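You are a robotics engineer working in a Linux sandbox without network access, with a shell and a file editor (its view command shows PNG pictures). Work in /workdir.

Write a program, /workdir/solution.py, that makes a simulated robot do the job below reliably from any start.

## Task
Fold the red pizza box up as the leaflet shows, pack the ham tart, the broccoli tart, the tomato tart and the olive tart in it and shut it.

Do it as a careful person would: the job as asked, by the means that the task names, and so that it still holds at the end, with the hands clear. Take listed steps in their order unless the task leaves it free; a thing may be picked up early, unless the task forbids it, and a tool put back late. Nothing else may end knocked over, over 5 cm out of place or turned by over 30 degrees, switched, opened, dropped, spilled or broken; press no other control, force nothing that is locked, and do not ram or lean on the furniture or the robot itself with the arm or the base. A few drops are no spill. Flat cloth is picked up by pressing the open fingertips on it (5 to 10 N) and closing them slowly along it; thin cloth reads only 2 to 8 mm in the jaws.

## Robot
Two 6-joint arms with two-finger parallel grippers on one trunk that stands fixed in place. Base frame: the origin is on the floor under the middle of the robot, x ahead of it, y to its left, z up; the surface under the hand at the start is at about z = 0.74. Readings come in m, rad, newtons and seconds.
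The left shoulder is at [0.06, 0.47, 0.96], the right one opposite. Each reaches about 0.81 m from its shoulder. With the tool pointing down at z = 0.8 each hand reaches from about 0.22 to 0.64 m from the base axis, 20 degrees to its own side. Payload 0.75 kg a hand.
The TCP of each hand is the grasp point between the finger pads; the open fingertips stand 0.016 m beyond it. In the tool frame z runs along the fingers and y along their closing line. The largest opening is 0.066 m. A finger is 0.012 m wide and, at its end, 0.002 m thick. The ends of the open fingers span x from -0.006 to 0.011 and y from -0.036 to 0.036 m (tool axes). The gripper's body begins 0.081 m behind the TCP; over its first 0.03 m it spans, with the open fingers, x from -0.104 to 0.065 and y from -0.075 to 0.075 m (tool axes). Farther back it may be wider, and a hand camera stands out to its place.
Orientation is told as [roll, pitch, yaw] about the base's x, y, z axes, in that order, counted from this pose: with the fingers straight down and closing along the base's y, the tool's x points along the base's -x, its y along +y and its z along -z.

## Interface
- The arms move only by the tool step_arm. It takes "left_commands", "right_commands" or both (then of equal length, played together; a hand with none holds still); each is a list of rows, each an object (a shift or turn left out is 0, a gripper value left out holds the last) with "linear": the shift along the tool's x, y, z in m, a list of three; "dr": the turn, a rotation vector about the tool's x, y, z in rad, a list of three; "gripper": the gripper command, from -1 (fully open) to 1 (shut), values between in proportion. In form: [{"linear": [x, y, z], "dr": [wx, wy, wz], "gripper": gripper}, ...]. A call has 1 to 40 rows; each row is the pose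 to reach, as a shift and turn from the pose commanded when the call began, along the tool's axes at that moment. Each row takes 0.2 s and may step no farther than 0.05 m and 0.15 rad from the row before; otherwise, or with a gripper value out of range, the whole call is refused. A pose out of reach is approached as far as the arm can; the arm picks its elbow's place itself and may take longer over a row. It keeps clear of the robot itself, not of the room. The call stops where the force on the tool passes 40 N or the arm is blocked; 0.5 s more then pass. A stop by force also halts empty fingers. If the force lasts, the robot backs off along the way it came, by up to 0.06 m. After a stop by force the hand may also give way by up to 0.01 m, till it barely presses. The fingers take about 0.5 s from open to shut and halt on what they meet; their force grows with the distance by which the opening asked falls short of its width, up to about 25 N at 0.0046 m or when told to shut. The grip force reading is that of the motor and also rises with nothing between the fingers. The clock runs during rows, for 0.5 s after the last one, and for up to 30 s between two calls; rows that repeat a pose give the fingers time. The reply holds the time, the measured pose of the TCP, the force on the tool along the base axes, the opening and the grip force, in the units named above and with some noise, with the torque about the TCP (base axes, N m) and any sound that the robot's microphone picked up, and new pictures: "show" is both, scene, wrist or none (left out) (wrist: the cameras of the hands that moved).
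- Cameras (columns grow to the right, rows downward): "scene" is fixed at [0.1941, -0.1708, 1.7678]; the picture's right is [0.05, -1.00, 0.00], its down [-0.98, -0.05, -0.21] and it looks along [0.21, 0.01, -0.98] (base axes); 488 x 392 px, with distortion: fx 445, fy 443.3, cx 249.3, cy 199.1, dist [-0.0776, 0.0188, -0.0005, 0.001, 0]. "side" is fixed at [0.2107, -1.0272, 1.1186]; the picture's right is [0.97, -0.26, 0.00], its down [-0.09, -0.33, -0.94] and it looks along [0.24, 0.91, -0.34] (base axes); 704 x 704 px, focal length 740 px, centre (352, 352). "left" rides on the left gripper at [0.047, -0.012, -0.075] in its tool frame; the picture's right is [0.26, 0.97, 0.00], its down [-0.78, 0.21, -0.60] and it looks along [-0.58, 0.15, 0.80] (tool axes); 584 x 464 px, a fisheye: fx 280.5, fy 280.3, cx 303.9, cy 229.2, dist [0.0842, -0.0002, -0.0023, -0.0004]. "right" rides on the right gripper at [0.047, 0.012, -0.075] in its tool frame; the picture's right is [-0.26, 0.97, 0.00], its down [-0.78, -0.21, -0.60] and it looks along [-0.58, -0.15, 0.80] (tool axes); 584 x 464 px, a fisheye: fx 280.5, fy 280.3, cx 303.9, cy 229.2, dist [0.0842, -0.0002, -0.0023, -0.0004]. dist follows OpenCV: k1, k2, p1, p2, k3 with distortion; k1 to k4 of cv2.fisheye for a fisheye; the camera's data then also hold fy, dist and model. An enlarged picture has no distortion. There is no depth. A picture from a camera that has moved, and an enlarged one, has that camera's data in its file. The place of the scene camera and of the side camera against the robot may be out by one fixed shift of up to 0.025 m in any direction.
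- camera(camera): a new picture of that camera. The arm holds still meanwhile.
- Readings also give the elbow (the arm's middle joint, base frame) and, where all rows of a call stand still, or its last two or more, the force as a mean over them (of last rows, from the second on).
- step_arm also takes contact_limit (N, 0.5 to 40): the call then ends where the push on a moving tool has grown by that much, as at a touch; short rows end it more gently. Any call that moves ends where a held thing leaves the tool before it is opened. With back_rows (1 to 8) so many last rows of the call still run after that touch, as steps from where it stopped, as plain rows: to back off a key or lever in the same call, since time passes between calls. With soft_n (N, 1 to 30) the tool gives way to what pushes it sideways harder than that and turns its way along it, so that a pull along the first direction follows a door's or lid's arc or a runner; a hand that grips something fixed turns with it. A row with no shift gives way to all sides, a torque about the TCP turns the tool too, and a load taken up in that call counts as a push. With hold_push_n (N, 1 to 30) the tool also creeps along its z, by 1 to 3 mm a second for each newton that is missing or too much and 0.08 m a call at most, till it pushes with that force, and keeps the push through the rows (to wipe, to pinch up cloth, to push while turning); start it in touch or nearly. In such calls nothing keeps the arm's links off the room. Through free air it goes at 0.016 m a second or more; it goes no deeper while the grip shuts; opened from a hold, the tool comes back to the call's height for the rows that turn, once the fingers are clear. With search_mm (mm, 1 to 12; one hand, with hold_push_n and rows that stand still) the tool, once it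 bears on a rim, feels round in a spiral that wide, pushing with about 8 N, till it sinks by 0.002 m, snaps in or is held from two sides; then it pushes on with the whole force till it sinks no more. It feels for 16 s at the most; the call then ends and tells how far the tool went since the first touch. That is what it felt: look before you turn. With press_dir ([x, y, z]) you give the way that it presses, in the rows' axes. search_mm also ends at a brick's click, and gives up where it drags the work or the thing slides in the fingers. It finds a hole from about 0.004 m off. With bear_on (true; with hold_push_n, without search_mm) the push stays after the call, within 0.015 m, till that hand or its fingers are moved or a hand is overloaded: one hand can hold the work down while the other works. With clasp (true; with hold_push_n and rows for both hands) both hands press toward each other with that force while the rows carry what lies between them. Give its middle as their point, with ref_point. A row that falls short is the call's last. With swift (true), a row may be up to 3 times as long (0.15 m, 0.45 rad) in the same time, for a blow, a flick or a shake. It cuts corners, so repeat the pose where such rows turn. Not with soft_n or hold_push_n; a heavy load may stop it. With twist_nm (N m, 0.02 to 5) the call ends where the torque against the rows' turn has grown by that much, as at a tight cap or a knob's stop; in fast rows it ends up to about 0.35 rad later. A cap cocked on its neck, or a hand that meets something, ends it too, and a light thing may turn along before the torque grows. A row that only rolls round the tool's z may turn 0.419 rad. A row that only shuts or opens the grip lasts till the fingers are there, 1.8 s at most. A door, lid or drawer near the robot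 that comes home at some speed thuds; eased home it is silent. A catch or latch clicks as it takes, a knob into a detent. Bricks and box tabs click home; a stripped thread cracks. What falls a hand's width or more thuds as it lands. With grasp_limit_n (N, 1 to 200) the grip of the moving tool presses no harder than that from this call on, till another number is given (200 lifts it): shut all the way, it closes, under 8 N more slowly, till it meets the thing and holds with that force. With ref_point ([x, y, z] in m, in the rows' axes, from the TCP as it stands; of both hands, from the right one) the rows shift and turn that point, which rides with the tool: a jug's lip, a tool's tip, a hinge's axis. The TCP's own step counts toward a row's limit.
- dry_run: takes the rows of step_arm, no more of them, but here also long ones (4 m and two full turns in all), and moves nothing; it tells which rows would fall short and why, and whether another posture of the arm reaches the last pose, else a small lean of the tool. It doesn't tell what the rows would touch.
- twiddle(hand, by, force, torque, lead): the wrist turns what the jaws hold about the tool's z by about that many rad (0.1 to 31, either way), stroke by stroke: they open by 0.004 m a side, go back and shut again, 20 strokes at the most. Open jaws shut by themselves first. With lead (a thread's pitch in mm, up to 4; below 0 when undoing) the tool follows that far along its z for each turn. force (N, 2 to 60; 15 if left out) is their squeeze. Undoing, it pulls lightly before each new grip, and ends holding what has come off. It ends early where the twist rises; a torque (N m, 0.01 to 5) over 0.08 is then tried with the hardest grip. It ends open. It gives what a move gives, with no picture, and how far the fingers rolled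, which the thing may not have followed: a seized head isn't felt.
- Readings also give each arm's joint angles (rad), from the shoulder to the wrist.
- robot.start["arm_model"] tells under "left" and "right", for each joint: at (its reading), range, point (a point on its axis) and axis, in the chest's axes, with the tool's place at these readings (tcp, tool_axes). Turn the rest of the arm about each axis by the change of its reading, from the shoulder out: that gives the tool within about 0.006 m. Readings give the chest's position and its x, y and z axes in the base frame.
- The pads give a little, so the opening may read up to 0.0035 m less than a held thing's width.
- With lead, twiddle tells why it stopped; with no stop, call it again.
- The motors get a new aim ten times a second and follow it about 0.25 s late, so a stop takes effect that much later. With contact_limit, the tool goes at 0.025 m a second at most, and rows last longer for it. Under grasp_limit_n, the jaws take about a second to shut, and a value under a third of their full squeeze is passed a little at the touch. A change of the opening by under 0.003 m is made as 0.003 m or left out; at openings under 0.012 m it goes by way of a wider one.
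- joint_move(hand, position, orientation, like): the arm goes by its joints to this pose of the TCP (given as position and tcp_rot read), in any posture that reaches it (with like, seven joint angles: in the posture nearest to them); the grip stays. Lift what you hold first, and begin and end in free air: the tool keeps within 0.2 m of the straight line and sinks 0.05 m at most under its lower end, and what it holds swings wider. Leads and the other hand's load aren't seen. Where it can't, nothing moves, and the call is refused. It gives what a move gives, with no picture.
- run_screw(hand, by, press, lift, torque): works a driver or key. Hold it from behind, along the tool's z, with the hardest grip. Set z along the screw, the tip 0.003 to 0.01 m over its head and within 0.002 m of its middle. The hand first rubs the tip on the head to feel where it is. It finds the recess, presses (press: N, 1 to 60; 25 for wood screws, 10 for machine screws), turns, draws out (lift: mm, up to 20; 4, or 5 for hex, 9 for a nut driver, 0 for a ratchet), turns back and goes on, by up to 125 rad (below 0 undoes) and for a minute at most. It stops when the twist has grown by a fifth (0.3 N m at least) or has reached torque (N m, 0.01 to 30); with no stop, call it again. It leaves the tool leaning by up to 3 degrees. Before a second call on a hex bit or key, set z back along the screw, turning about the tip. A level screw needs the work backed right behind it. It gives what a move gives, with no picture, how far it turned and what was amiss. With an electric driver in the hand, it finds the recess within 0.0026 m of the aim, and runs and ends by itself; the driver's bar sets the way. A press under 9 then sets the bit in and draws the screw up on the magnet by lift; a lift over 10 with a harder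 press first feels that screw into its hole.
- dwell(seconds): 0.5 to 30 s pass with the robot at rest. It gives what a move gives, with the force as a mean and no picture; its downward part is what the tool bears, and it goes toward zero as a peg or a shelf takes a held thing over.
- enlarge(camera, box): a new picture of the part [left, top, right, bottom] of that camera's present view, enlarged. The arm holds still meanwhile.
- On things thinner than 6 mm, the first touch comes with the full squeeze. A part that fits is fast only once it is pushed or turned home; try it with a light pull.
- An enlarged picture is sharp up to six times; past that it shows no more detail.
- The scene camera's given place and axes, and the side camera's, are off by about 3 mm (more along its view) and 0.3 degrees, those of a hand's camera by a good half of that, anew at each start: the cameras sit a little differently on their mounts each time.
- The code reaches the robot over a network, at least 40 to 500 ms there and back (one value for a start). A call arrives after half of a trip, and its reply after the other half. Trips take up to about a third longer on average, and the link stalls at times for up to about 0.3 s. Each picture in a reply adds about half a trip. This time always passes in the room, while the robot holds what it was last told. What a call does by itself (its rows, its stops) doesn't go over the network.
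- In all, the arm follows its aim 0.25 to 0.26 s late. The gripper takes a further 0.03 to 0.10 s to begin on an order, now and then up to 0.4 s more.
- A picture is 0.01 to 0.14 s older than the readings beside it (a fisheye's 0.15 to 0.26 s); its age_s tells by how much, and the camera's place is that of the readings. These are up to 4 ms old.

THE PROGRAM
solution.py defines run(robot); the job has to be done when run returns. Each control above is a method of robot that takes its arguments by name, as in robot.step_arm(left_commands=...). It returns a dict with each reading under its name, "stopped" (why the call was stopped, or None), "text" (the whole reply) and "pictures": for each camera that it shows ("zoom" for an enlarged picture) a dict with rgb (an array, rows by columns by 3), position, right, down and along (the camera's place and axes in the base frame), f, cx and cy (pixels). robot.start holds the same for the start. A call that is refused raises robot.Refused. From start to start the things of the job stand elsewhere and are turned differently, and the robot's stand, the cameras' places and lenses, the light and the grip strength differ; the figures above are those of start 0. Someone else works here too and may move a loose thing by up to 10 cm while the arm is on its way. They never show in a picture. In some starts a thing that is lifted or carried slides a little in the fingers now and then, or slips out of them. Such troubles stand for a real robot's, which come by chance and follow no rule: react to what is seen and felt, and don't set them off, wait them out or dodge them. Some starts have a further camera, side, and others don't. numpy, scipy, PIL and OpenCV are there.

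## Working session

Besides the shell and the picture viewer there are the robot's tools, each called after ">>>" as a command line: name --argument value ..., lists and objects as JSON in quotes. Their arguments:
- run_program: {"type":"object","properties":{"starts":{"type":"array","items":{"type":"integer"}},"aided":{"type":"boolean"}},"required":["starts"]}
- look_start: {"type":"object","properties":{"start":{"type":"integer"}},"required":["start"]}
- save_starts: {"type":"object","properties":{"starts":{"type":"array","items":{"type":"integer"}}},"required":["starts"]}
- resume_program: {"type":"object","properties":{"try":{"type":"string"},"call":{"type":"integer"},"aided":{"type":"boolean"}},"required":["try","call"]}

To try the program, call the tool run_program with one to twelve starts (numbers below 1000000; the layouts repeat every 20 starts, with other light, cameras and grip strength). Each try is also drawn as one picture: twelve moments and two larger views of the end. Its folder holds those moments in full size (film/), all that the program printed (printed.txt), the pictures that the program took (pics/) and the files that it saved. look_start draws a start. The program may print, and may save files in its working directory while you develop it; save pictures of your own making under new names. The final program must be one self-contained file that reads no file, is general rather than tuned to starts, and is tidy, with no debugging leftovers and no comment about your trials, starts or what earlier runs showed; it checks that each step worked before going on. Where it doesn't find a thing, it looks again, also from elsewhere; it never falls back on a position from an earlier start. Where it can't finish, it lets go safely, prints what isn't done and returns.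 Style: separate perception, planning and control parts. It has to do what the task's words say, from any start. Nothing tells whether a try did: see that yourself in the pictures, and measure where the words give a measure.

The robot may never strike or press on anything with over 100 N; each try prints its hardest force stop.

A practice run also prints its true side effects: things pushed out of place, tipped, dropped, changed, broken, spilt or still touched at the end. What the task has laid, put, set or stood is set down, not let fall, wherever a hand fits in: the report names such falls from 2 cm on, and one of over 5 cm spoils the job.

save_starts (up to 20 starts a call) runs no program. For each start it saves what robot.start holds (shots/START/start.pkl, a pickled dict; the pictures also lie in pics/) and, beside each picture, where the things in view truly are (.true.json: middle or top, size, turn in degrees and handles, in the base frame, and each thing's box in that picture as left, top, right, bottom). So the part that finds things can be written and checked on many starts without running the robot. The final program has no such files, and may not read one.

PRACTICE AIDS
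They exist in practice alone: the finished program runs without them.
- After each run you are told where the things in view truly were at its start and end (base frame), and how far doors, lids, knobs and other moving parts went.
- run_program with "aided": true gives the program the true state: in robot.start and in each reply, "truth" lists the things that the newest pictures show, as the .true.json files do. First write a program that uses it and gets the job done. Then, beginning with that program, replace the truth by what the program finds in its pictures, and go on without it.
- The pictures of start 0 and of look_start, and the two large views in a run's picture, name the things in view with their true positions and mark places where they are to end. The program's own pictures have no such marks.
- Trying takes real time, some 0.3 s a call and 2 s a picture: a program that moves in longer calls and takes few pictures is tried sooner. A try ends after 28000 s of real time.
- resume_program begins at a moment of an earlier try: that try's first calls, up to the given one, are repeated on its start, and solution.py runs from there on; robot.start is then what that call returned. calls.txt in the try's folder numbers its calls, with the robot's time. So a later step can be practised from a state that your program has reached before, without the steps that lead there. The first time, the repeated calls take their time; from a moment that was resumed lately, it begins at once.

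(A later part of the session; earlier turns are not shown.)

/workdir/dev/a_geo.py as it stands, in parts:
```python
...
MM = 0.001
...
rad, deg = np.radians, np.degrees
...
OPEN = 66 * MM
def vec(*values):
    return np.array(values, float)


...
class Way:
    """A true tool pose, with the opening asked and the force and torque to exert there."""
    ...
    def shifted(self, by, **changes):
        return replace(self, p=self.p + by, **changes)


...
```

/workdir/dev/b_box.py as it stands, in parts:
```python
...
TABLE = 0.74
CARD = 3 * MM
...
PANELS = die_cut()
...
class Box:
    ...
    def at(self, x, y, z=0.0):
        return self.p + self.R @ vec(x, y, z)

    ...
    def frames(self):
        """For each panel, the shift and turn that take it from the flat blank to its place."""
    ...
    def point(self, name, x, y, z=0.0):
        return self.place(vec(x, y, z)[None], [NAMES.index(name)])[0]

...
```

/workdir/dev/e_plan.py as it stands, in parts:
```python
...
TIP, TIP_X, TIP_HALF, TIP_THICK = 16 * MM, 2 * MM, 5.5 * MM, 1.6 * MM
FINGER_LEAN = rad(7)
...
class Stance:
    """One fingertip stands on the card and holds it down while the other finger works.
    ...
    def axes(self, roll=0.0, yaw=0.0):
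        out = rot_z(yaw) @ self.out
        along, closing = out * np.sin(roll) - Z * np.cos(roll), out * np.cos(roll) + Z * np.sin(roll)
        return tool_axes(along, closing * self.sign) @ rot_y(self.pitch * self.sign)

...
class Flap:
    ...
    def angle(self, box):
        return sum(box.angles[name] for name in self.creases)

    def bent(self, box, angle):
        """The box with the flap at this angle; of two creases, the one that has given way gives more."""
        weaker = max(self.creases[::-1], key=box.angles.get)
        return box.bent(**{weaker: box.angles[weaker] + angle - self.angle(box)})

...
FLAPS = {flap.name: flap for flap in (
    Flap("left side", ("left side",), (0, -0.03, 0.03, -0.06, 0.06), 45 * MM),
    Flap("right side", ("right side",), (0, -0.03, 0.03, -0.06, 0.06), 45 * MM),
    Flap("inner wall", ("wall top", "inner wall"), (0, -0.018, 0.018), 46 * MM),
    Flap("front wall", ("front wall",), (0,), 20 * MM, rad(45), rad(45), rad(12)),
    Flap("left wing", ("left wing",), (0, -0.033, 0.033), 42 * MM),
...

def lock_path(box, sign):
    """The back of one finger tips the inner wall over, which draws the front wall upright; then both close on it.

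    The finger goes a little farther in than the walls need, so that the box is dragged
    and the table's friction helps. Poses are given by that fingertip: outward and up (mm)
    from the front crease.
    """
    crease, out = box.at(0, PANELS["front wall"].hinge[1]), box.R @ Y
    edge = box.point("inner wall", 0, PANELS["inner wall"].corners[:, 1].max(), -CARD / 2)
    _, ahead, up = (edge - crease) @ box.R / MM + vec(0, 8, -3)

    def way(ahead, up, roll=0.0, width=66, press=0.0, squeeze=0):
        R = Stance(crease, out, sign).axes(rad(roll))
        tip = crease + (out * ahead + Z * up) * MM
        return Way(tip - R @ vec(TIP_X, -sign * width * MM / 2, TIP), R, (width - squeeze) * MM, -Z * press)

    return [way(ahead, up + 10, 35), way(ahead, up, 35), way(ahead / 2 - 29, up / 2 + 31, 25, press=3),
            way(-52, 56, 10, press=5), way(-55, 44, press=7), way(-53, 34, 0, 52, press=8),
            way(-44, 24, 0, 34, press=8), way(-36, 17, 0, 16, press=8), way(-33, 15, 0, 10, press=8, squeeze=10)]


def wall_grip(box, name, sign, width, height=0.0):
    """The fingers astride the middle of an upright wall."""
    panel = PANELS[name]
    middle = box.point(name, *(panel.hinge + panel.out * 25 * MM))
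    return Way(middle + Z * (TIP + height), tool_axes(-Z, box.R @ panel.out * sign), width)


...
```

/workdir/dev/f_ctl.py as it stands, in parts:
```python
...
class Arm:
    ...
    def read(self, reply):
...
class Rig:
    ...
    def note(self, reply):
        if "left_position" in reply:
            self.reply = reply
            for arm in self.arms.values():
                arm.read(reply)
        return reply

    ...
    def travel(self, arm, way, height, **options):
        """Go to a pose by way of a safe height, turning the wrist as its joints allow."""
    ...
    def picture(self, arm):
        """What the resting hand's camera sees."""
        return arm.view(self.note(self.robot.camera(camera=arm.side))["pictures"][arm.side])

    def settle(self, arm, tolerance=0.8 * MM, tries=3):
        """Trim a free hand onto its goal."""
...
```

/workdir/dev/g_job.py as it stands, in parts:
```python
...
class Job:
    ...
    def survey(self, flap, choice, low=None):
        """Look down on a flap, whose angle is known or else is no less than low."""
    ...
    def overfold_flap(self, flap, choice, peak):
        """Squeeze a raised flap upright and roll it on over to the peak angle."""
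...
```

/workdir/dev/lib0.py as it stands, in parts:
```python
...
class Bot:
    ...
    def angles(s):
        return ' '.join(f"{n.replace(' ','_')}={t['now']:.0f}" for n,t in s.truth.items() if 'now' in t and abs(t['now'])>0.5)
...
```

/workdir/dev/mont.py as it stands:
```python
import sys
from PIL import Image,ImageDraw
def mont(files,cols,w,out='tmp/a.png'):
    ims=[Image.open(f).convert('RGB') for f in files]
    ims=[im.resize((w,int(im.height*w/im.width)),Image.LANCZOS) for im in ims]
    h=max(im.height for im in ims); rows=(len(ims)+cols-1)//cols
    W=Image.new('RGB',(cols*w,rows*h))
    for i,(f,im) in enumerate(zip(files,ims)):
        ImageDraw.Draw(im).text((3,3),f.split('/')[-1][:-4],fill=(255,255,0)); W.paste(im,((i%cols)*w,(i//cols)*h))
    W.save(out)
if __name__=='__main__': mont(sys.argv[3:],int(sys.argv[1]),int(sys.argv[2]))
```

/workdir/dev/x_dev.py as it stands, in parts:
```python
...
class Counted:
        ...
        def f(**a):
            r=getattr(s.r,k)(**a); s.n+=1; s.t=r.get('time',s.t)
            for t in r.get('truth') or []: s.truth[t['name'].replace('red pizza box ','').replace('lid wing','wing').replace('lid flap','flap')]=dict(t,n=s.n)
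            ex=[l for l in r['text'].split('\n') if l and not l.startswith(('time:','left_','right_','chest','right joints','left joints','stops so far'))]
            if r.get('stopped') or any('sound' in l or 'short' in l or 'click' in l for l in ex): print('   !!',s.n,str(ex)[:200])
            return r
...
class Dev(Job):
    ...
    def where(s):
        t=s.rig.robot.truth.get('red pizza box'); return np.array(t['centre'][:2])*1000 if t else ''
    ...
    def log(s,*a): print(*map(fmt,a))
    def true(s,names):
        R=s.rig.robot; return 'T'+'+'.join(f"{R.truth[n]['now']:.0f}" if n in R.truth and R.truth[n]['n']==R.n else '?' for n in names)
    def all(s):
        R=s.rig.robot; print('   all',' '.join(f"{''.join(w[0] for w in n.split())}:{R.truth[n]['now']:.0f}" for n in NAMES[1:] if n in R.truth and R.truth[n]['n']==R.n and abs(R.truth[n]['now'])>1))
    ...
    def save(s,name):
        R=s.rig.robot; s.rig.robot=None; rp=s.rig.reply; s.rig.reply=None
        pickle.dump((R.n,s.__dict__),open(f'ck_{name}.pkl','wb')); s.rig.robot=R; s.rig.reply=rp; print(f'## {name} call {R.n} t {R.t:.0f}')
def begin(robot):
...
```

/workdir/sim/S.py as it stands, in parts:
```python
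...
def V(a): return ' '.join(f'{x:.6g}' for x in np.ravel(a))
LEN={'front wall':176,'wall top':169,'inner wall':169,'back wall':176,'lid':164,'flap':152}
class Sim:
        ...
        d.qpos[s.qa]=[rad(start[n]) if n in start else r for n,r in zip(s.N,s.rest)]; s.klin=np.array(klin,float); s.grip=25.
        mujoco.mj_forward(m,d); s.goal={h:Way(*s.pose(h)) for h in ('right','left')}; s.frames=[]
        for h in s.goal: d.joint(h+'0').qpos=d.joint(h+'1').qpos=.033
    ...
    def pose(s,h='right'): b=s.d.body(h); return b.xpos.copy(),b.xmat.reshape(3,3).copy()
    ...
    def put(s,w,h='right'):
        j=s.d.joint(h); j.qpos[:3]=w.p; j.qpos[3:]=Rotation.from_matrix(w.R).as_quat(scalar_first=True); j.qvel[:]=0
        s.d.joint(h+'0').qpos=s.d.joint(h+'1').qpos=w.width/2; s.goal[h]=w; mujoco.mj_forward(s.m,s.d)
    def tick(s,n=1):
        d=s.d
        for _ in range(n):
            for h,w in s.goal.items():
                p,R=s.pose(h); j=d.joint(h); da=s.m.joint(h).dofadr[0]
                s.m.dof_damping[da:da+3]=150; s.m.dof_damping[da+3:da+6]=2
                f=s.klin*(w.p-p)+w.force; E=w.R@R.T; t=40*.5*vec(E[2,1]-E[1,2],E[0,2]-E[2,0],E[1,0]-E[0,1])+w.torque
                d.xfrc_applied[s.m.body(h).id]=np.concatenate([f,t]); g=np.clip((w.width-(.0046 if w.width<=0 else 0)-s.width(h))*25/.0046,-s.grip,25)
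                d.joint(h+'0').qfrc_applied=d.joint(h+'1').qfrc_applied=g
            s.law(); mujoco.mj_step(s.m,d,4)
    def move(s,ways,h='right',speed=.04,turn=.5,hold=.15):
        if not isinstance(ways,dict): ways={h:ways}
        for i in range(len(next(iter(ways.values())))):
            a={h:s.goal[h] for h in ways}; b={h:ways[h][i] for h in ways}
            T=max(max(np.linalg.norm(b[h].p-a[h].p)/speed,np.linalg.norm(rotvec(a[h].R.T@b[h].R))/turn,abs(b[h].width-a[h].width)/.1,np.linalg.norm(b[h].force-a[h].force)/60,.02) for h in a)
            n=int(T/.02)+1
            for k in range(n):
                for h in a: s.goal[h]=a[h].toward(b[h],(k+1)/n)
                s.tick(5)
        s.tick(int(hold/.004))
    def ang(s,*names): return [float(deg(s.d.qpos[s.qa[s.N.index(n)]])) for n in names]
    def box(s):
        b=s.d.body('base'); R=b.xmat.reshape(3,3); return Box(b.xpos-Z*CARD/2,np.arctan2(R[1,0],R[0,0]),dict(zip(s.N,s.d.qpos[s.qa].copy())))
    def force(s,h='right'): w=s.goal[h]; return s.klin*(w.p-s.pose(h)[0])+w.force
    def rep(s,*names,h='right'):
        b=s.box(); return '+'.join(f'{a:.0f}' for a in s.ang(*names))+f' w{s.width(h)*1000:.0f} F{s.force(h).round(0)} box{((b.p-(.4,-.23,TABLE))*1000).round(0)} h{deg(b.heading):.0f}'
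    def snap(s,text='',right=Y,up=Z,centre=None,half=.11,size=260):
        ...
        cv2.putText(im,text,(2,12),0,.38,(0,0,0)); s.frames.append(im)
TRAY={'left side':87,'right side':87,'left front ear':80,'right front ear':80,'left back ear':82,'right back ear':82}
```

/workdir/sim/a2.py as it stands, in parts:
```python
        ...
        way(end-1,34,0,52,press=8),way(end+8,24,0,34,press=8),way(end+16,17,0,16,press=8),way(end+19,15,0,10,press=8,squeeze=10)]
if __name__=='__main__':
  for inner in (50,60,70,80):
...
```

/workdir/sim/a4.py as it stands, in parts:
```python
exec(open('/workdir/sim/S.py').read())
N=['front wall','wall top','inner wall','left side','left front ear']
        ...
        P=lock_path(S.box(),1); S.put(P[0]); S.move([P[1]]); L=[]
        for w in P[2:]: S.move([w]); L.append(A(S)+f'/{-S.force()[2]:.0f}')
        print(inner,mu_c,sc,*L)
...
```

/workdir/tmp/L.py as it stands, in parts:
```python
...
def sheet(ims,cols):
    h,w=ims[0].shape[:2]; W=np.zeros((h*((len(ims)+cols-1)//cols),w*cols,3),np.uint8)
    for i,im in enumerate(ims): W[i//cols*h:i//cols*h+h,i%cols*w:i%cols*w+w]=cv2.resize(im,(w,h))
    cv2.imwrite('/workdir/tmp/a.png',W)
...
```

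View /workdir/tmp/a.png

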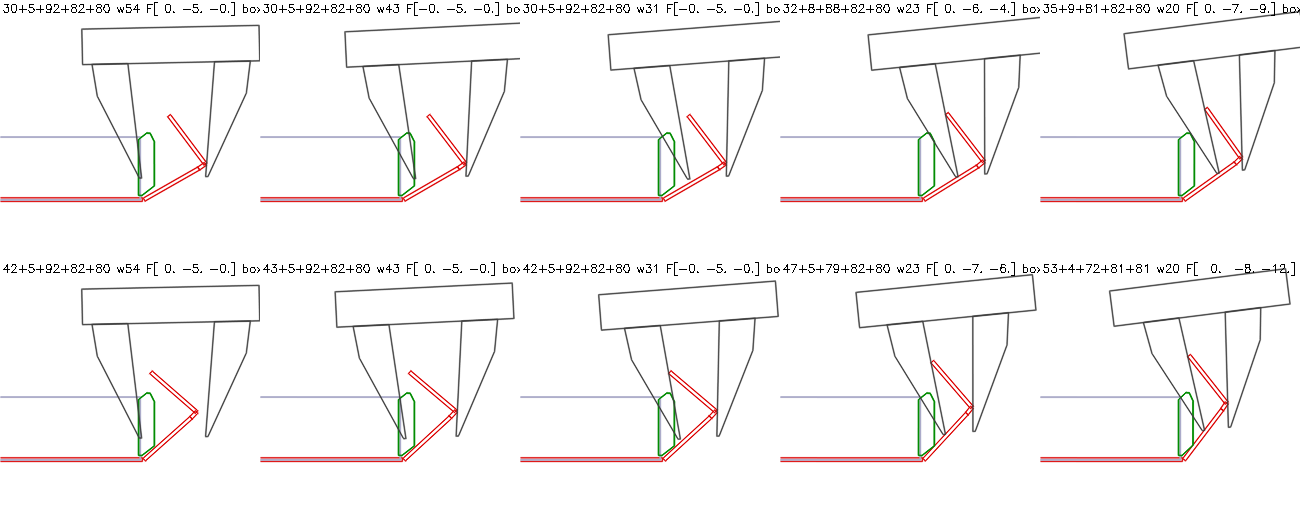

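```bash
cd /workdir && cat > sim/a5.py <<'E'
exec(open('/workdir/sim/S.py').read())
N=['front wall','wall top','inner wall','left side','left front ear']
A=lambda S,n=3:'+'.join(f'{a:.0f}' for a in S.ang(*N[:n]))
FR=[]
def straighten_path(box,sign,bend,radius=26*MM):
    flap=FLAPS['front wall']; out=box.R@Y; hook=FLAPS['inner wall']
    def way(front,bend,press,squeeze):
        b=hook.bent(box,bend).bent(**{'front wall':front})
        foot=b.point('front wall',0,PANELS['front wall'].hinge[1]+radius,CARD/2)
        tip=b.point('inner wall',0,202.6*MM,CARD/2)-foot; fold=[b.point(n,0,y*MM,-CARD/2)-foot for n,y in (('front wall',144.7),('wall top',151.5))]
        roll=np.arctan2(-tip@out,tip[2])-FINGER_LEAN
        R=Stance(foot,out,sign).axes(roll)
        w=max(f@R[:,1]*sign+f@R[:,2]*np.tan(FINGER_LEAN) for f in fold)
        return Way(foot-R@vec(TIP_X,-sign*w/2,TIP),R,max(w-squeeze,0),-Z*press)
    f0,b0=flap.angle(box),hook.angle(box)
    return [way(f0+(rad(91)-f0)*t,b0+(bend-b0)*t,2+3*t,4*MM*min(1,5*t)) for t in np.linspace(0,1,11)]
if __name__=='__main__':
 for f0 in (30,42,54):
  for be,mu_f,err in ((25,.55,(0,0)),(25,.8,(0,0)),(25,.45,(2,2)),(25,.55,(-2,-2)),(35,.55,(0,0))):
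    S=Sim({**TRAY,'front wall':f0,'wall top':5,'inner wall':92,'left side':82,'right side':82},peak={'inner wall':152,'left side':150,'right side':150},mu_c=.45,mu_f=mu_f); S.tick(50)
    P=[w.shifted(vec(0,*err)*MM) for w in straighten_path(S.box(),1,rad(be))]; w=P[0]
    o=replace(w,width=w.width+.012)
    S.put(o.shifted(-w.R[:,2]*.08)); S.move([o,w]); L=[A(S)]
    for i,w in enumerate(P[1:]):
        S.move([w],hold=0)
        if i%2: L.append(A(S))
        if i%2 and be==25 and mu_f==.55 and err[0]==0 and f0<50: S.snap(S.rep(*N)); FR+=S.frames[-1:]
    print(f0,be,mu_f,err,'roll %.0f'%deg(np.arcsin(P[0].R[1,2])),*L,S.rep())
 sheet(FR,5)
E
python3 sim/a5.py
```

```text
30 25 0.55 (0, 0) roll -5 29+5+90 36+5+79 43+4+70 48+6+65 52+7+62 56+8+60  w16 F[  0.  -7. -11.] box[  0. -24.  -0.] h0
30 25 0.8 (0, 0) roll -5 29+5+90 36+5+80 42+4+72 47+5+69 51+6+66 54+7+64  w17 F[ 0. -7. -9.] box[  0. -25.  -0.] h0
30 25 0.45 (2, 2) roll -5 17+17+144 17+17+144 21+17+142 25+17+140 27+17+139 27+16+139  w-2 F[ 0. -6. -5.] box[ 0. -7.  0.] h0
30 25 0.55 (-2, -2) roll -5 31+5+90 38+5+78 45+4+70 50+5+65 55+6+62 59+7+60  w17 F[  0.  -8. -12.] box[  0. -23.  -0.] h0
30 35 0.55 (0, 0) roll -5 29+5+90 37+5+80 44+5+73 50+6+68 55+7+66 60+8+64  w18 F[  0.  -8. -12.] box[  0. -20.  -0.] h0
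42 25 0.55 (0, 0) roll 7 41+5+90 47+4+79 52+3+70 56+4+63 58+5+59 61+6+57  w15 F[ -0.  -8. -13.] box[  0. -21.  -0.] h0
42 25 0.8 (0, 0) roll 7 40+5+91 45+5+81 50+4+73 52+4+69 54+4+66 56+5+64  w17 F[  0.  -7. -11.] box[  0. -24.  -0.] h0
42 25 0.45 (2, 2) roll 7 28+17+143 30+17+142 32+16+140 33+17+139 33+16+139 33+16+139  w-3 F[ 0. -6. -6.] box[-0.  3. -0.] h-0
42 25 0.55 (-2, -2) roll 7 43+5+90 48+4+78 54+3+69 58+4+62 60+5+58 63+5+56  w15 F[  0.  -8. -14.] box[  0. -21.  -0.] h0
42 35 0.55 (0, 0) roll 7 41+5+90 47+5+80 53+4+73 58+4+65 62+5+62 65+6+60  w16 F[  0.  -8. -14.] box[  0. -17.  -0.] h0
54 25 0.55 (0, 0) roll 19 54+5+91 58+4+78 61+2+69 66+3+57 73+5+43 81+6+28  w7 F[  0.  -5. -18.] box[ 0. -6. -0.] h0
54 25 0.8 (0, 0) roll 19 53+5+91 57+4+79 61+2+71 63+3+63 64+3+57 65+3+54  w14 F[  0.  -8. -15.] box[  0. -18.  -0.] h0
54 25 0.45 (2, 2) roll 19 33+9+112 26+11+116 40+4+87 32+5+82 30+4+79 27+1+80  w2 F[-0. -4. -2.] box[  0. -50.   3.] h0
54 25 0.55 (-2, -2) roll 19 55+5+90 60+4+77 64+2+67 70+4+52 79+6+35 87+5+21  w5 F[  0.  -2. -18.] box[-0. -5. -0.] h-0
54 35 0.55 (0, 0) roll 19 54+5+91 58+4+79 62+2+72 67+3+61 74+5+48 82+5+35  w9 F[  0.  -5. -18.] box[ 0. -5. -0.] h-0
```

```bash
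cd /workdir && python3 - <<'E'
p='sim/S.py'; s=open(p).read()
s=s.replace("f=s.klin*(w.p-p)+w.force;","f=s.klin*(w.p-p)+w.force+150*s.vel.get(h,0);").replace("s.frames=[]","s.frames=[]; s.vel={}")
s=s.replace("""            for k in range(n):
                for h in a""","""            s.vel={h:(b[h].p-a[h].p)/(n*.02) for h in a}
            for k in range(n):
                for h in a""").replace("        s.tick(int(hold/.004))","        s.vel={}; s.tick(int(hold/.004))")
open(p,'w').write(s)
E
python3 sim/a5.py
```

```text
30 25 0.55 (0, 0) roll -5 31+5+90 39+4+76 47+4+67 53+6+59 57+7+56 61+8+54  w15 F[  0.  -2. -12.] box[  0. -22.  -0.] h0
30 25 0.8 (0, 0) roll -5 31+5+90 39+4+77 46+4+69 51+5+63 55+6+60 59+7+58  w16 F[  0.  -2. -10.] box[  0. -23.  -0.] h0
30 25 0.45 (2, 2) roll -5 17+17+146 18+17+143 22+17+140 26+17+139 28+17+139 28+17+139  w-2 F[ 0. -0. -5.] box[ 0. -7.  0.] h0
30 25 0.55 (-2, -2) roll -5 33+5+89 42+3+76 49+4+66 55+5+58 60+6+54 65+7+52  w15 F[  0.  -2. -13.] box[  0. -21.  -0.] h0
30 35 0.55 (0, 0) roll -5 31+5+90 40+4+78 47+4+70 54+6+63 60+7+60 65+7+58  w16 F[  0.  -2. -12.] box[  0. -19.  -0.] h0
42 25 0.55 (0, 0) roll 7 43+5+90 50+4+76 55+3+67 60+4+57 64+5+52 67+5+49  w13 F[ -0.  -3. -14.] box[  0. -18.  -0.] h0
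42 25 0.8 (0, 0) roll 7 44+5+90 50+4+77 55+3+69 59+4+61 61+4+58 64+5+54  w15 F[  0.  -2. -12.] box[  0. -20.  -0.] h0
42 25 0.45 (2, 2) roll 7 28+17+144 30+16+141 33+17+139 33+16+138 33+16+138 33+16+139  w-3 F[ 0. -0. -6.] box[-0.  2. -0.] h-0
42 25 0.55 (-2, -2) roll 7 45+5+89 52+3+75 57+3+66 64+4+55 69+4+47 79+6+32  w8 F[  0.  -1. -16.] box[  0. -11.  -0.] h0
42 35 0.55 (0, 0) roll 7 43+5+90 50+4+78 56+3+70 62+4+61 66+5+56 70+5+53  w14 F[ -0.  -3. -15.] box[  0. -15.  -0.] h0
54 25 0.55 (0, 0) roll 19 55+5+90 61+3+76 64+2+67 70+3+53 78+6+35 86+6+21  w5 F[  0.   3. -16.] box[ 0. -5. -0.] h0
54 25 0.8 (0, 0) roll 19 55+5+90 60+3+77 63+2+68 67+2+57 71+3+48 78+5+33  w8 F[  0.  -2. -18.] box[  0. -10.  -0.] h0
54 25 0.45 (2, 2) roll 19 52+5+91 57+4+79 60+2+70 64+4+57 71+5+45 79+6+30  w7 F[  0.  -0. -17.] box[ 0. -8. -0.] h-0
54 25 0.55 (-2, -2) roll 19 57+5+89 63+3+75 67+1+65 73+4+48 82+5+31 90+3+19  w4 F[  0.   3. -15.] box[-0. -4. -0.] h-0
54 35 0.55 (0, 0) roll 19 55+5+90 61+3+77 65+2+70 70+2+59 78+5+44 86+6+30  w8 F[  0.   2. -16.] box[ 0. -4. -0.] h0
```

View /workdir/tmp/a.png

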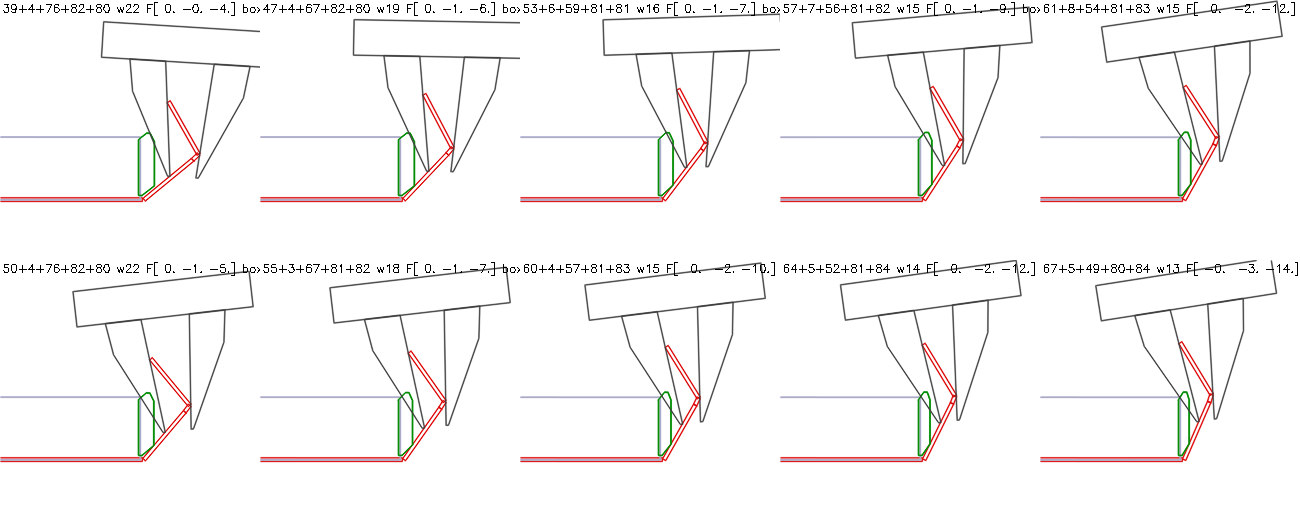

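```bash
cd /workdir && python3 - <<'E'
p='dev/e_plan.py'; s=open(p).read()
a=s.index("def lock_path")
s=s[:a]+'''def straighten_path(box, sign, bend):
    """Close on the leaning front wall, so that the inner finger's face opens the inner wall to this bend."""
    out, hook = box.R @ Y, FLAPS["inner wall"]

    def way(t, spare):
        bent = hook.bent(box, hook.angle(box) + (bend - hook.angle(box)) * t)
        bent = bent.bent(**{"front wall": box.angles["front wall"] + rad(20) * t})
        foot = bent.point("front wall", 0, PANELS["front wall"].hinge[1] + 22 * MM, CARD / 2)
        edge = bent.point("inner wall", 0, PANELS["inner wall"].corners[:, 1].max(), CARD / 2) - foot
        fold = bent.point("wall top", *PANELS["inner wall"].hinge[:2], -CARD / 2) - foot
        R = Stance(foot, out, sign).axes(np.arctan2(-edge @ out, edge[2]) - FINGER_LEAN)
        width = fold @ R[:, 1] * sign + fold @ R[:, 2] * np.tan(FINGER_LEAN) + MM
        return Way(foot - R @ vec(TIP_X, -sign * width / 2, TIP), R, min(width + spare, OPEN), -Z * 2 * t)

    around = way(0, OPEN)
    return ([around.shifted(-around.R[:, 2] * 85 * MM), around, way(0, 0.0)],
            [way(t, -4 * MM) for t in np.linspace(0.1, 1, 10)],
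            [way(t, 6 * MM) for t in (0.8, 0.6)] + [way(0.5, OPEN), way(0.5, OPEN).shifted(-way(0.5, OPEN).R[:, 2] * 85 * MM)])


'''+s[a:]
open(p,'w').write(s)
E
cat > sim/a5.py <<'E'
exec(open('/workdir/sim/S.py').read())
N=['front wall','wall top','inner wall','left side','left front ear']
A=lambda S,n=3:'+'.join(f'{a:.0f}' for a in S.ang(*N[:n]))
for f0,i0 in ((46,92),(54,92),(54,70)):
  for be,mu_f,err in ((25,.55,(0,0)),(25,.8,(0,0)),(25,.45,(2,2)),(25,.55,(-2,-2)),(25,.55,(3,-2))):
    S=Sim({**TRAY,'front wall':f0,'wall top':5,'inner wall':i0,'left side':82,'right side':82},peak={'inner wall':152,'left side':150,'right side':150},mu_c=.45,mu_f=mu_f); S.tick(50)
    a,b,c=[[w.shifted(vec(0,*err)*MM) for w in P] for P in straighten_path(S.box(),1,rad(be))]
    S.put(a[0]); S.move(a[1:]); L=[A(S)]
    for i,w in enumerate(b):
        S.move([w],hold=0)
        if i%3==0: L.append(A(S))
    r=S.rep(); S.move(c)
    print(f0,be,mu_f,err,*L,r,A(S),'roll %.0f..%.0f'%tuple(deg(np.arcsin(w.R[1,2])) for w in (b[0],b[-1])))
E
python3 sim/a5.py
```

```text
46 25 0.55 (0, 0) 45+5+91 47+4+83 48+1+69 51+3+49 59+5+24  w6 F[ -0.  -1. -13.] box[ 0. -9. -0.] h0 46+5+44 roll 5..-16
46 25 0.8 (0, 0) 45+5+91 47+4+84 47+1+70 50+2+52 52+3+37  w9 F[  0.  -2. -11.] box[  0. -14.  -0.] h0 46+5+55 roll 5..-16
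46 25 0.45 (2, 2) 44+5+91 45+4+84 45+1+70 49+4+50 55+5+29  w7 F[ -0.  -2. -12.] box[  0. -11.  -0.] h0 46+5+48 roll 5..-16
46 25 0.55 (-2, -2) 47+5+91 50+4+82 50+1+68 55+4+44 64+4+21  w4 F[  0.   1. -13.] box[-0. -7. -0.] h-0 46+5+41 roll 5..-16
46 25 0.55 (3, -2) 46+5+91 49+4+82 49+1+68 54+5+45 62+5+21  w5 F[ -0.   1. -14.] box[ 0. -3. -0.] h0 46+5+41 roll 5..-16
54 25 0.55 (0, 0) 53+5+91 55+4+83 56+1+69 61+4+45 70+5+21  w5 F[  0.   2. -14.] box[ 0. -6. -0.] h0 53+5+41 roll 13..-9
54 25 0.8 (0, 0) 53+5+91 55+4+84 56+1+70 59+2+50 65+5+27  w7 F[ -0.  -2. -14.] box[ 0. -9. -0.] h0 53+5+46 roll 13..-9
54 25 0.45 (2, 2) 52+5+91 53+4+84 54+1+70 58+5+47 67+6+24  w6 F[  0.   1. -13.] box[ 0. -7. -0.] h0 53+5+44 roll 13..-9
54 25 0.55 (-2, -2) 55+5+91 57+4+82 58+1+68 65+4+43 73+3+20  w4 F[  0.   3. -14.] box[-0. -6. -0.] h0 53+5+40 roll 13..-9
54 25 0.55 (3, -2) 55+5+91 57+4+82 59+1+67 65+4+42 73+3+19  w4 F[  0.   3. -13.] box[ 0. -0. -0.] h0 53+5+39 roll 13..-9
54 25 0.55 (0, 0) 53+5+69 57+4+61 63+2+48 69+3+31 77+-1+19  w2 F[ 0.  2. -8.] box[ 0.  0. -0.] h0 53+5+38 roll 0..-9
54 25 0.8 (0, 0) 53+5+69 56+4+62 62+2+49 68+3+33 76+0+19  w3 F[ 0.  2. -9.] box[-0. -1. -0.] h0 53+5+39 roll 0..-9
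54 25 0.45 (2, 2) 52+5+69 55+5+62 61+2+49 68+3+32 76+-0+18  w3 F[ 0.  3. -8.] box[-0.  1. -0.] h0 53+5+38 roll 0..-9
54 25 0.55 (-2, -2) 55+5+68 60+4+59 65+1+47 71+2+31 77+-0+19  w2 F[ 0.  0. -6.] box[-0. -1. -0.] h-0 53+5+39 roll 0..-9
54 25 0.55 (3, -2) 54+5+69 59+4+59 65+1+47 71+2+31 77+-0+19  w2 F[ 0.  0. -7.] box[-0.  4. -0.] h-0 53+5+39 roll 0..-9
```

```bash
cd /workdir && cat > dev/e14.py <<'E'
def run(robot):
    j=begin(robot); rig,arm=j.rig,j.right
    N=['front wall','wall top','inner wall']
    def sync(): j.box=j.box.bent(**{n:rad(rig.robot.truth[n]['now']) for n in N})
    f=FLAPS['front wall']; c=(0,1,0.)
    j.overfold_flap(f,c,rad(91)); j.survey(f,c,0.); sync(); j.all(); j.save('fw')
    for be in (25,15):
        a,b,back=straighten_path(j.box,1,rad(be))
        rig.travel(arm,a[0],TABLE+.14); rig.move(arm,a[1:2],speed=.014); rig.settle(arm); rig.move(arm,a[2:],speed=.005,hold=2)
        for part in (b[:4],b[4:7],b[7:]):
            rig.move(arm,part,speed=.003,turn=.03); j.log((arm.pose()[0]-arm.goal.p)*1000,arm.width*1000,arm.grip_force,j.true(N))
        rig.move(arm,back,speed=.012); j.survey(f,c,0.); sync(); j.all()
        if j.box.angles['inner wall']<rad(54): break
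    j.save('st')
    path=lock_path(j.box,1)
    rig.travel(arm,path[0],TABLE+.14); rig.settle(arm); rig.move(arm,[path[1]],speed=.01)
    for w in path[2:]:
        rig.move(arm,[w],speed=.004,hold=1); rig.picture(arm)
        j.log((arm.pose()[0]-w.p)*1000,arm.width*1000,arm.grip_force,arm.force,j.true(N+['left side','left front ear']),j.where())
    for k in (3,6):
        rig.move(arm,[replace(w.shifted(-Z*k*MM),force=-Z*15)],speed=.002,hold=2); rig.picture(arm)
        j.log((arm.pose()[0]-w.p)*1000,arm.width*1000,arm.grip_force,arm.force,j.true(N+['left side','left front ear']))
    j.save('sq'); rig.note(rig.robot.dwell(seconds=20))
    rig.move(arm,[replace(w,width=.03),replace(w,width=.066),replace(w,width=.066).shifted(Z*.08)]); rig.picture(arm); j.log(j.true(N+['left side','left front ear']))
E
./mk e14.py runs/042_start0/ck_fl.pkl
```

```text
(no output)
```

>>> resume_program --try "042_start0" --call 374 --aided true

```text
start 0: the program ran to its end; ended at 1098 s after 48 calls; force stops 0; side effects: none; picture: runs/044_start0/film.png
truly, at the start (base frame, m): red pizza box middle [0.376, -0.22, 0.741], turned -171.0 degrees; ham tart middle [0.365, 0.156, 0.758], turned 80.0 degrees; red pizza box inside top [0.376, -0.221, 0.743], turned -171.0 degrees; broccoli tart middle [0.377, 0.021, 0.759], turned 151.0 degrees; tomato tart middle [0.457, 0.164, 0.759], turned 106.0 degrees; olive tart middle [0.536, -0.019, 0.756], turned -139.0 degrees; red pizza box front wall middle [0.358, -0.103, 0.741], turned to -0.0 degrees (shut 90.0, open 0.0); red pizza box wall top middle [0.354, -0.073, 0.741], turned to -0.0 degrees (shut 90.0, open 0.0); red pizza box right front ear middle [0.247, -0.121, 0.741], turned to -0.0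 degrees (shut 90.0, open 0.0); red pizza box inner wall middle [0.349, -0.044, 0.741], turned to -0.0 degrees (shut 90.0, open 0.0); red pizza box right side middle [0.264, -0.237, 0.741], turned to 0.0 degrees (shut 90.0, open 0.0); serving slate middle [0.46, 0.085, 0.744], turned -90.0 degrees; red pizza box left front ear middle [0.47, -0.087, 0.741], turned to -0.0 degrees (shut 90.0, open 0.0); red pizza box left side middle [0.488, -0.203, 0.741], turned to 0.0 degrees (shut 90.0, open 0.0); red pizza box back wall middle [0.394, -0.337, 0.741], turned to -0.0 degrees (shut 90.0, open 0.0); red pizza box right back ear middle [0.282, -0.353, 0.741], turned to 0.0 degrees (shut 90.0, open 0.0)
truly, at the end (base frame, m): red pizza box middle [0.407, -0.336, 0.742], turned 180.0 degrees; ham tart middle [0.365, 0.156, 0.758], turned 80.0 degrees; red pizza box inside top [0.407, -0.337, 0.743], turned 180.0 degrees; broccoli tart middle [0.377, 0.021, 0.759], turned 151.0 degrees; tomato tart middle [0.457, 0.164, 0.759], turned 106.0 degrees; olive tart middle [0.543, -0.015, 0.756], turned -144.0 degrees; red pizza box inner wall middle [0.408, -0.185, 0.79], turned to 57.0 degrees (shut 90.0, open 0.0); red pizza box wall top middle [0.408, -0.191, 0.762], turned to 5.2 degrees (shut 90.0, open 0.0); red pizza box front wall middle [0.408, -0.219, 0.751], turned to 21.2 degrees (shut 90.0, open 0.0); red pizza box left front ear middle [0.468, -0.241, 0.77], turned to 76.6 degrees (shut 90.0, open 0.0); red pizza box right front ear middle [0.347, -0.24, 0.77], turned to 76.6 degrees (shut 90.0, open 0.0); red pizza box left side middle [0.496, -0.336, 0.768], turned to 85.0 degrees (shut 90.0, open 0.0); red pizza box right side middle [0.318, -0.335, 0.768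], turned to 85.0 degrees (shut 90.0, open 0.0); red pizza box left back ear middle [0.466, -0.429, 0.771], turned to 80.5 degrees (shut 90.0, open 0.0); red pizza box right back ear middle [0.346, -0.428, 0.771], turned to 81.6 degrees (shut 90.0, open 0.0); serving slate middle [0.46, 0.085, 0.744], turned -90.0 degrees
truly, parts that move: red pizza box front wall turns from 90 (shut) to 0 (open) degrees: -0 at the start, -0.1 to 91.3 on the way, 21.2 at the end; red pizza box wall top turns from 90 (shut) to 0 (open) degrees: -0 at the start, -0 to 18 on the way, 5.2 at the end; red pizza box right front ear turns from 90 (shut) to 0 (open) degrees: -0 at the start, -0 to 96.9 on the way, 76.6 at the end; red pizza box inner wall turns from 90 (shut) to 0 (open) degrees: -0 at the start, -0 to 154.1 on the way, 57 at the end; red pizza box right side turns from 90 (shut) to 0 (open) degrees: 0 at the start, 0 to 86.5 on the way, 85 at the end; red pizza box left front ear turns from 90 (shut) to 0 (open) degrees: -0 at the start, -0 to 97.1 on the way, 76.6 at the end; red pizza box left side turns from 90 (shut) to 0 (open) degrees: 0 at the start, 0 to 89.4 on the way, 85 at the end; red pizza box back wall turns from 90 (shut) to 0 (open) degrees: -0 at the start, -0.6 to -0 on the way, -0.3 at the end
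over 20.0 91.0 w 48.9 48.0 4.3 a 1.5 0.7 F 12.9 T91 [ 406. -241.]
dwelt T91
  saw#385 n158 0.75 [ 410.1 -242.1] z0.6 h0.1 52 T52
   all fw:52 wt:7 iw:93 ls:81 lfe:81 lbe:81 rs:81 rfe:81 rbe:82
## fw call 385 t 1020
[3.  4.5 8. ] 17.2 4.8 T59+5+59
   !! 393 ['stopped in row 7 (right hand): the held thing left the tool; the commanded pose is now the measured one']
[0. 0. 0.] 6.6 11.0 T73+6+25
[1.5 3.  9.1] 2.2 20.9 T79+1+10
  saw#397 n194 0.70 [ 413.8 -246.9] z0.4 h0.3 19 T52
   CHEAT iw:93>39 fw:19>52
   all fw:52 wt:5 iw:39 ls:81 lfe:81 lbe:81 rs:81 rfe:80 rbe:82
## st call 397 t 1045
[-1.2  1.4  2.4] 65.6 0.1 [10.3  7.7 -3. ] T60+8+79+81+83 [ 409. -251.]
[1.4 1.5 6.8] 65.8 0.1 [-8.4 -6.4  2.9] T52+7+71+81+81 [ 410. -253.]
[ 2.   5.1 11.5] 66.0 0.7 [-8.7 -6.2  7.3] T44+10+102+81+79 [ 410. -253.]
[ 2.1 15.8 20.7] 53.6 2.7 [ 1.3  9.3 17.8] T44+11+103+82+79 [ 410. -253.]
[1.7 5.  7.4] 34.2 1.1 [1.9 3.5 6.1] T10+12+119+85+77 [ 409. -295.]
[1.5 2.6 5.4] 15.6 0.1 [0.1 0.9 4. ] T23+7+57+85+77 [ 409. -326.]
[1.5 2.8 7.3] 5.2 25.1 [-1.9 -0.7  7.5] T20+18+62+85+77 [ 408. -329.]
[0.  2.4 0.5] 4.8 25.2 [-2.8 -1.9  5.4] T12+17+70+85+77
[-0.7  2.1 -1.8] 4.8 24.8 [0.3 1.6 7.4] T9+17+72+85+77
## sq call 419 t 1074
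T21+5+57+85+77
```

```bash
cd /workdir && ls runs/044_start0/pics/*.png | tr '\n' ' '; python3 dev/mont.py 3 430 $(ls runs/044_start0/pics/*_right.png | sed -n 3,5p)
```

```text
runs/044_start0/pics/433_right.png runs/044_start0/pics/445_right.png runs/044_start0/pics/457_right.png runs/044_start0/pics/463_right.png runs/044_start0/pics/465_right.png runs/044_start0/pics/467_right.png runs/044_start0/pics/469_right.png runs/044_start0/pics/471_right.png runs/044_start0/pics/473_right.png runs/044_start0/pics/475_right.png runs/044_start0/pics/478_right.png runs/044_start0/pics/480_right.png runs/044_start0/pics/483_right.png 
```

View /workdir/tmp/a.png

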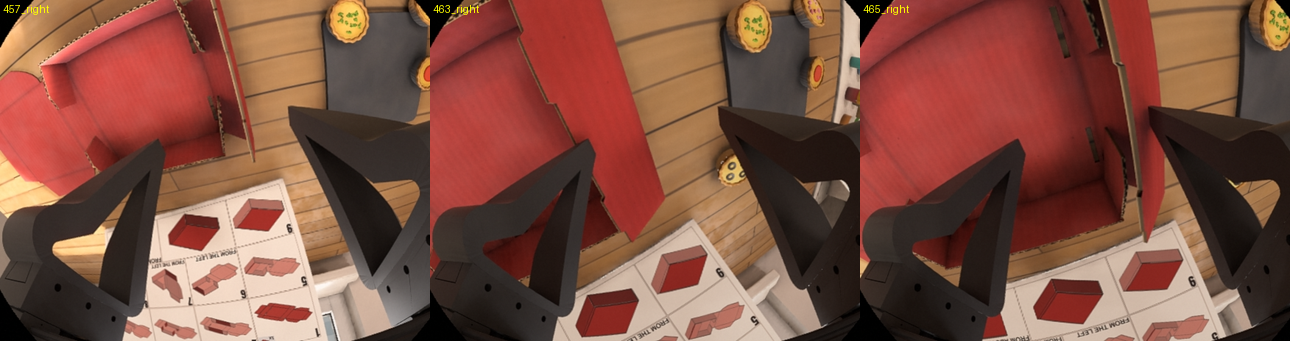

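```bash
cd /workdir
python3 - <<'E'
p='dev/e_plan.py'; s=open(p).read()
a=s.index("def lock_path"); b=s.index("def wall_grip")
s=s[:a]+'''def lock_path(box, sign, lap=16 * MM, drag=4 * MM):
    """One finger tips the inner wall over, which draws the front wall upright; then both close on the two.

    It starts with the finger's back on the wall's edge, and goes a little farther in
    than the walls need, so that friction helps.
    """
    crease, out, hook = box.at(0, PANELS["front wall"].hinge[1]), box.R @ Y, FLAPS["inner wall"]
    end = PANELS["inner wall"].corners[:, 1].max()

    def way(tip, roll=0.0, width=OPEN, press=0.0, squeeze=0.0):
        R = Stance(crease, out, sign).axes(rad(roll))
        return Way(tip - R @ vec(TIP_X, -sign * width / 2, TIP), R, max(width - squeeze, 0.0), -Z * press)

    def spot(front, top, inner):
        bent = box.bent(**{"front wall": rad(front), "wall top": rad(top), "inner wall": rad(inner)})
        return bent.point("inner wall", 0, end - lap, -CARD / 2) - out * drag

    edge = box.point("inner wall", 0, end, -CARD / 2) + lap * (out * np.cos(rad(30)) - Z * np.sin(rad(30)))
    over = [way(edge + Z * 14 * MM, 35), way(edge + Z * 2 * MM, 35), way(spot(66, 10, 72), 32, press=3),
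            way(spot(80, 14, 80), 22, press=5), way(spot(90, 16, 88), 10, press=6), way(spot(90, 16, 104), 0, press=8)]
    wall = crease + out * (CARD / 2 - drag)
    down = [way(wall - out * width * MM + Z * up * MM, 0, width * MM, 8, 4 * MM) for width, up in ((40, 31), (30, 22), (16, 15))]
    return over + down + [way(wall - out * 10 * MM + Z * 13 * MM, 0, 10 * MM, 8, OPEN)]


'''+s[b:]
open(p,'w').write(s)
E
cat > sim/a6.py <<'E'
exec(open('/workdir/sim/S.py').read())
N=['front wall','wall top','inner wall','left side','left front ear']
A=lambda S,n=3:'+'.join(f'{a:.0f}' for a in S.ang(*N[:n]))
for lap,drag in ((16,4),(12,2),(16,10)):
 print(lap,drag)
 for inner,mu_t,mu_f,mu_c,sc,err in ((39,.25,.55,.45,1,(0,0)),(39,.55,.5,.5,1,(0,0)),(39,.6,.4,.4,.7,(0,0)),(55,.55,.5,.5,.7,(3,0)),(30,.55,.5,.5,1,(-3,2)),(70,.55,.5,.5,1,(0,0)),(92,.55,.5,.5,1,(0,0))):
        S=Sim({**TRAY,'front wall':52,'wall top':5,'inner wall':inner,'left side':81,'right side':81},peak={'inner wall':152,'front wall':90,'left side':150,'right side':150},mu_c=mu_c,mu_t=mu_t,mu_f=mu_f,scale={'inner wall':sc}); S.tick(50)
        P=[w.shifted(vec(0,*err)*MM) for w in lock_path(S.box(),1,lap*MM,drag*MM)]; S.put(P[0]); S.move([P[1]]); L=[]
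        for w in P[2:]: S.move([w]); L.append(A(S)+f'/{-S.force()[2]:.0f}')
        print(' ',inner,mu_t,mu_f,*L[:7:1],'y%.0f'%((S.box().p[1]+.23)*1000))
E
python3 sim/a6.py
```

```text
16 4
  39 0.25 0.55 67+14+70/4 80+17+79/4 88+18+88/5 89+19+101/7 89+20+114/8 90+28+121/10 89+46+125/9 y-5
  39 0.55 0.5 68+14+70/4 83+16+77/4 88+17+87/5 89+18+99/7 89+19+113/9 90+27+121/11 89+45+125/11 y-6
  39 0.6 0.4 68+12+74/3 76+14+87/3 79+15+97/3 81+15+107/5 52+5+60/-0 48+5+60/1 62+7+48/15 y-27
  55 0.55 0.5 64+10+77/1 74+12+90/3 79+14+99/4 81+15+109/7 86+15+122/5 90+17+136/4 91+34+137/6 y-2
  30 0.55 0.5 69+15+68/4 83+16+75/4 88+17+84/4 89+18+96/6 89+18+112/8 90+25+121/12 89+43+126/11 y-8
  70 0.55 0.5 61+9+82/1 71+12+93/2 77+14+101/3 79+15+108/7 86+18+120/6 90+21+132/5 91+38+134/6 y-5
  92 0.55 0.5 52+5+93/0 52+5+92/-0 52+5+92/-0 42+9+107/11 44+5+94/2 44+3+84/2 46+5+76/13 y-39
12 2
  39 0.25 0.55 66+14+71/3 80+17+80/4 88+18+88/5 89+19+102/6 89+20+114/7 90+28+122/9 89+46+125/9 y-3
  39 0.55 0.5 66+14+71/3 81+16+79/4 88+18+88/5 89+19+101/7 89+19+113/8 90+27+121/11 89+45+125/10 y-4
  39 0.6 0.4 66+12+74/2 76+14+87/3 54+6+55/1 52+5+52/-0 54+5+52/-0 53+5+52/-0 67+7+44/11 y-10
  55 0.55 0.5 64+10+77/1 74+12+90/2 79+14+100/4 81+15+110/6 86+15+123/5 90+17+136/4 91+34+137/5 y-0
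  30 0.55 0.5 67+15+68/4 81+16+77/4 88+17+85/4 89+18+98/5 89+19+113/8 90+25+121/11 89+44+126/11 y-6
  70 0.55 0.5 61+9+82/1 71+12+93/2 77+14+101/3 79+15+109/7 86+18+119/6 90+21+132/5 91+38+134/6 y-3
  92 0.55 0.5 52+5+92/0 52+5+92/-0 52+5+92/-0 40+9+108/13 46+6+96/3 29+5+92/3 32+11+83/11 y-51
16 10
  39 0.25 0.55 68+14+70/4 80+17+79/4 88+18+88/5 89+19+101/7 89+20+114/8 90+28+121/10 89+46+125/9 y-11
  39 0.55 0.5 73+14+69/3 88+16+74/4 88+17+86/4 89+18+98/6 43+5+55/1 39+5+55/2 37+16+59/11 y-59
  39 0.6 0.4 72+12+72/2 75+14+89/2 58+9+71/4 44+14+103/14 61+15+105/38 62+15+106/49 62+15+106/59 y-3
  55 0.55 0.5 65+10+78/1 74+12+90/3 79+14+99/4 81+15+108/6 86+15+122/5 90+17+136/4 91+34+137/6 y-8
  30 0.55 0.5 73+15+66/4 88+16+71/4 88+17+84/4 89+18+95/5 43+5+52/1 38+5+52/2 37+15+56/9 y-62
  70 0.55 0.5 62+9+83/1 71+12+93/2 76+14+101/3 78+15+108/6 85+12+121/3 89+19+133/-1 91+36+135/-1 y-11
  92 0.55 0.5 52+5+92/0 52+5+92/-0 52+5+93/-0 42+9+108/14 46+11+112/33 45+12+112/44 32+7+106/31 y-43
```

```bash
cd /workdir && python3 - <<'E'
p='dev/e_plan.py'; s=open(p).read()
a=s.index("    wall = crease + out * (CARD / 2 - drag)"); b=s.index("def wall_grip")
s=s[:a]+'''    wall = crease + out * (CARD / 2 - drag)
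    tips = [spot(90, 18, 116), spot(90, 22, 130), wall - out * 14 * MM + Z * 20 * MM]
    down = [way(tip, 0, (wall - tip) @ out, 8, 3 * MM) for tip in tips]
    return over + down + [way(wall - out * 10 * MM + Z * 13 * MM, 0, 10 * MM, 8, OPEN)]


'''+s[b:]
open(p,'w').write(s)
E
cat > sim/a6.py <<'E'
exec(open('/workdir/sim/S.py').read())
N=['front wall','wall top','inner wall','left side','left front ear']
A=lambda S,n=3:'+'.join(f'{a:.0f}' for a in S.ang(*N[:n]))
for lap,drag in ((16,0),(20,0),(20,3),(24,3)):
  L=[]; ok=0; rng=np.random.default_rng(1)
  for i in range(24):
        inner,mu_t,mu_f,mu_c,sc=rng.uniform((30,.25,.4,.35,.7),(55,.8,.7,.6,1.1)); err=rng.uniform(-2.5,2.5,2)
        S=Sim({**TRAY,'front wall':rng.uniform(48,54),'wall top':5,'inner wall':inner,'left side':81,'right side':81},peak={'inner wall':152,'front wall':90,'left side':150,'right side':150},mu_c=mu_c,mu_t=mu_t,mu_f=mu_f,scale={'inner wall':sc}); S.tick(50)
        P=[w.shifted(vec(0,*err)*MM) for w in lock_path(S.box(),1,lap*MM,drag*MM)]; S.put(P[0]); S.move([P[1]]); L=[]; F=0
        for w in P[2:]: S.move([w],hold=0.05); L.append(A(S)+f'/{-S.force()[2]:.0f}'); F=max(F,-S.force()[2])
        good=sum(S.ang(*N[:3]))>255; ok+=good
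        if not good or F>30: print('  ',vec(inner,mu_t*100,mu_f*100,mu_c*100,sc*100,*err).round(),*L)
  print(lap,drag,ok)
E
python3 sim/a6.py
```

```text
16 0 24
20 0 24
   [ 30.  42.  70.  42. 104.   1.   2.] 67+15+67/4 81+17+76/5 90+18+83/5 89+19+96/9 90+16+112/10 90+17+118/18 90+30+125/29 90+46+129/32
20 3 24
   [44. 27. 63. 48. 83.  1. -1.] 61+12+74/3 66+15+88/5 75+17+98/8 75+16+103/16 78+9+115/20 78+8+116/27 80+9+118/49 81+8+120/57
   [ 46.  72.  58.  42. 104.   0.   0.] 67+13+72/3 82+15+79/5 91+17+85/6 89+19+96/10 90+16+113/10 90+17+118/17 90+32+125/32 90+48+128/32
   [51. 72. 66. 47. 81. -2.  1.] 67+11+78/2 81+13+83/3 86+15+91/4 87+16+100/7 90+14+120/7 90+17+126/13 90+35+128/28 91+47+132/31
   [33. 60. 51. 53. 96. -0.  2.] 67+14+68/4 81+16+76/5 89+17+84/5 89+17+95/8 90+15+111/10 90+16+116/17 90+28+125/32 90+42+129/33
   [ 50.  44.  56.  40. 110.  -1.  -1.] 66+13+76/3 81+16+82/5 88+18+88/6 89+20+98/8 90+17+115/10 90+19+119/16 89+38+123/30 90+55+125/27
   [45. 71. 62. 44. 88. -1. -2.] 66+13+77/4 81+16+83/5 89+17+90/6 89+18+102/8 90+16+117/9 90+18+121/16 90+35+126/30 90+53+127/30
   [ 37.  42.  49.  49. 109.   1.   1.] 67+14+67/4 81+17+74/6 90+18+82/6 89+19+94/10 90+16+109/11 90+17+115/18 90+30+123/33 90+45+128/31
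   [43. 68. 49. 54. 91. -2.  2.] 67+13+72/3 81+15+78/4 87+17+85/5 88+16+96/7 90+15+114/8 90+17+121/15 90+31+125/30 90+48+131/27
   [40. 79. 59. 52. 91. -1. -1.] 67+14+73/4 82+16+80/5 90+17+87/6 89+17+99/9 90+15+115/10 90+16+118/17 90+30+126/31 90+46+130/32
   [35. 79. 63. 44. 96. -1. -1.] 67+15+71/5 82+16+79/5 91+17+86/6 89+18+97/10 90+15+114/10 90+17+118/17 90+30+126/32 90+46+129/34
   [ 30.  52.  69.  42. 100.  -0.  -1.] 67+15+70/5 82+17+79/6 91+18+86/7 90+19+98/10 90+16+114/11 90+17+119/17 90+32+126/32 90+50+129/34
   [ 30.  42.  70.  42. 104.   1.   2.] 67+15+66/4 81+17+75/5 90+18+82/6 89+19+94/9 90+15+112/10 90+16+117/17 90+28+124/33 90+43+128/37
24 3 23
```

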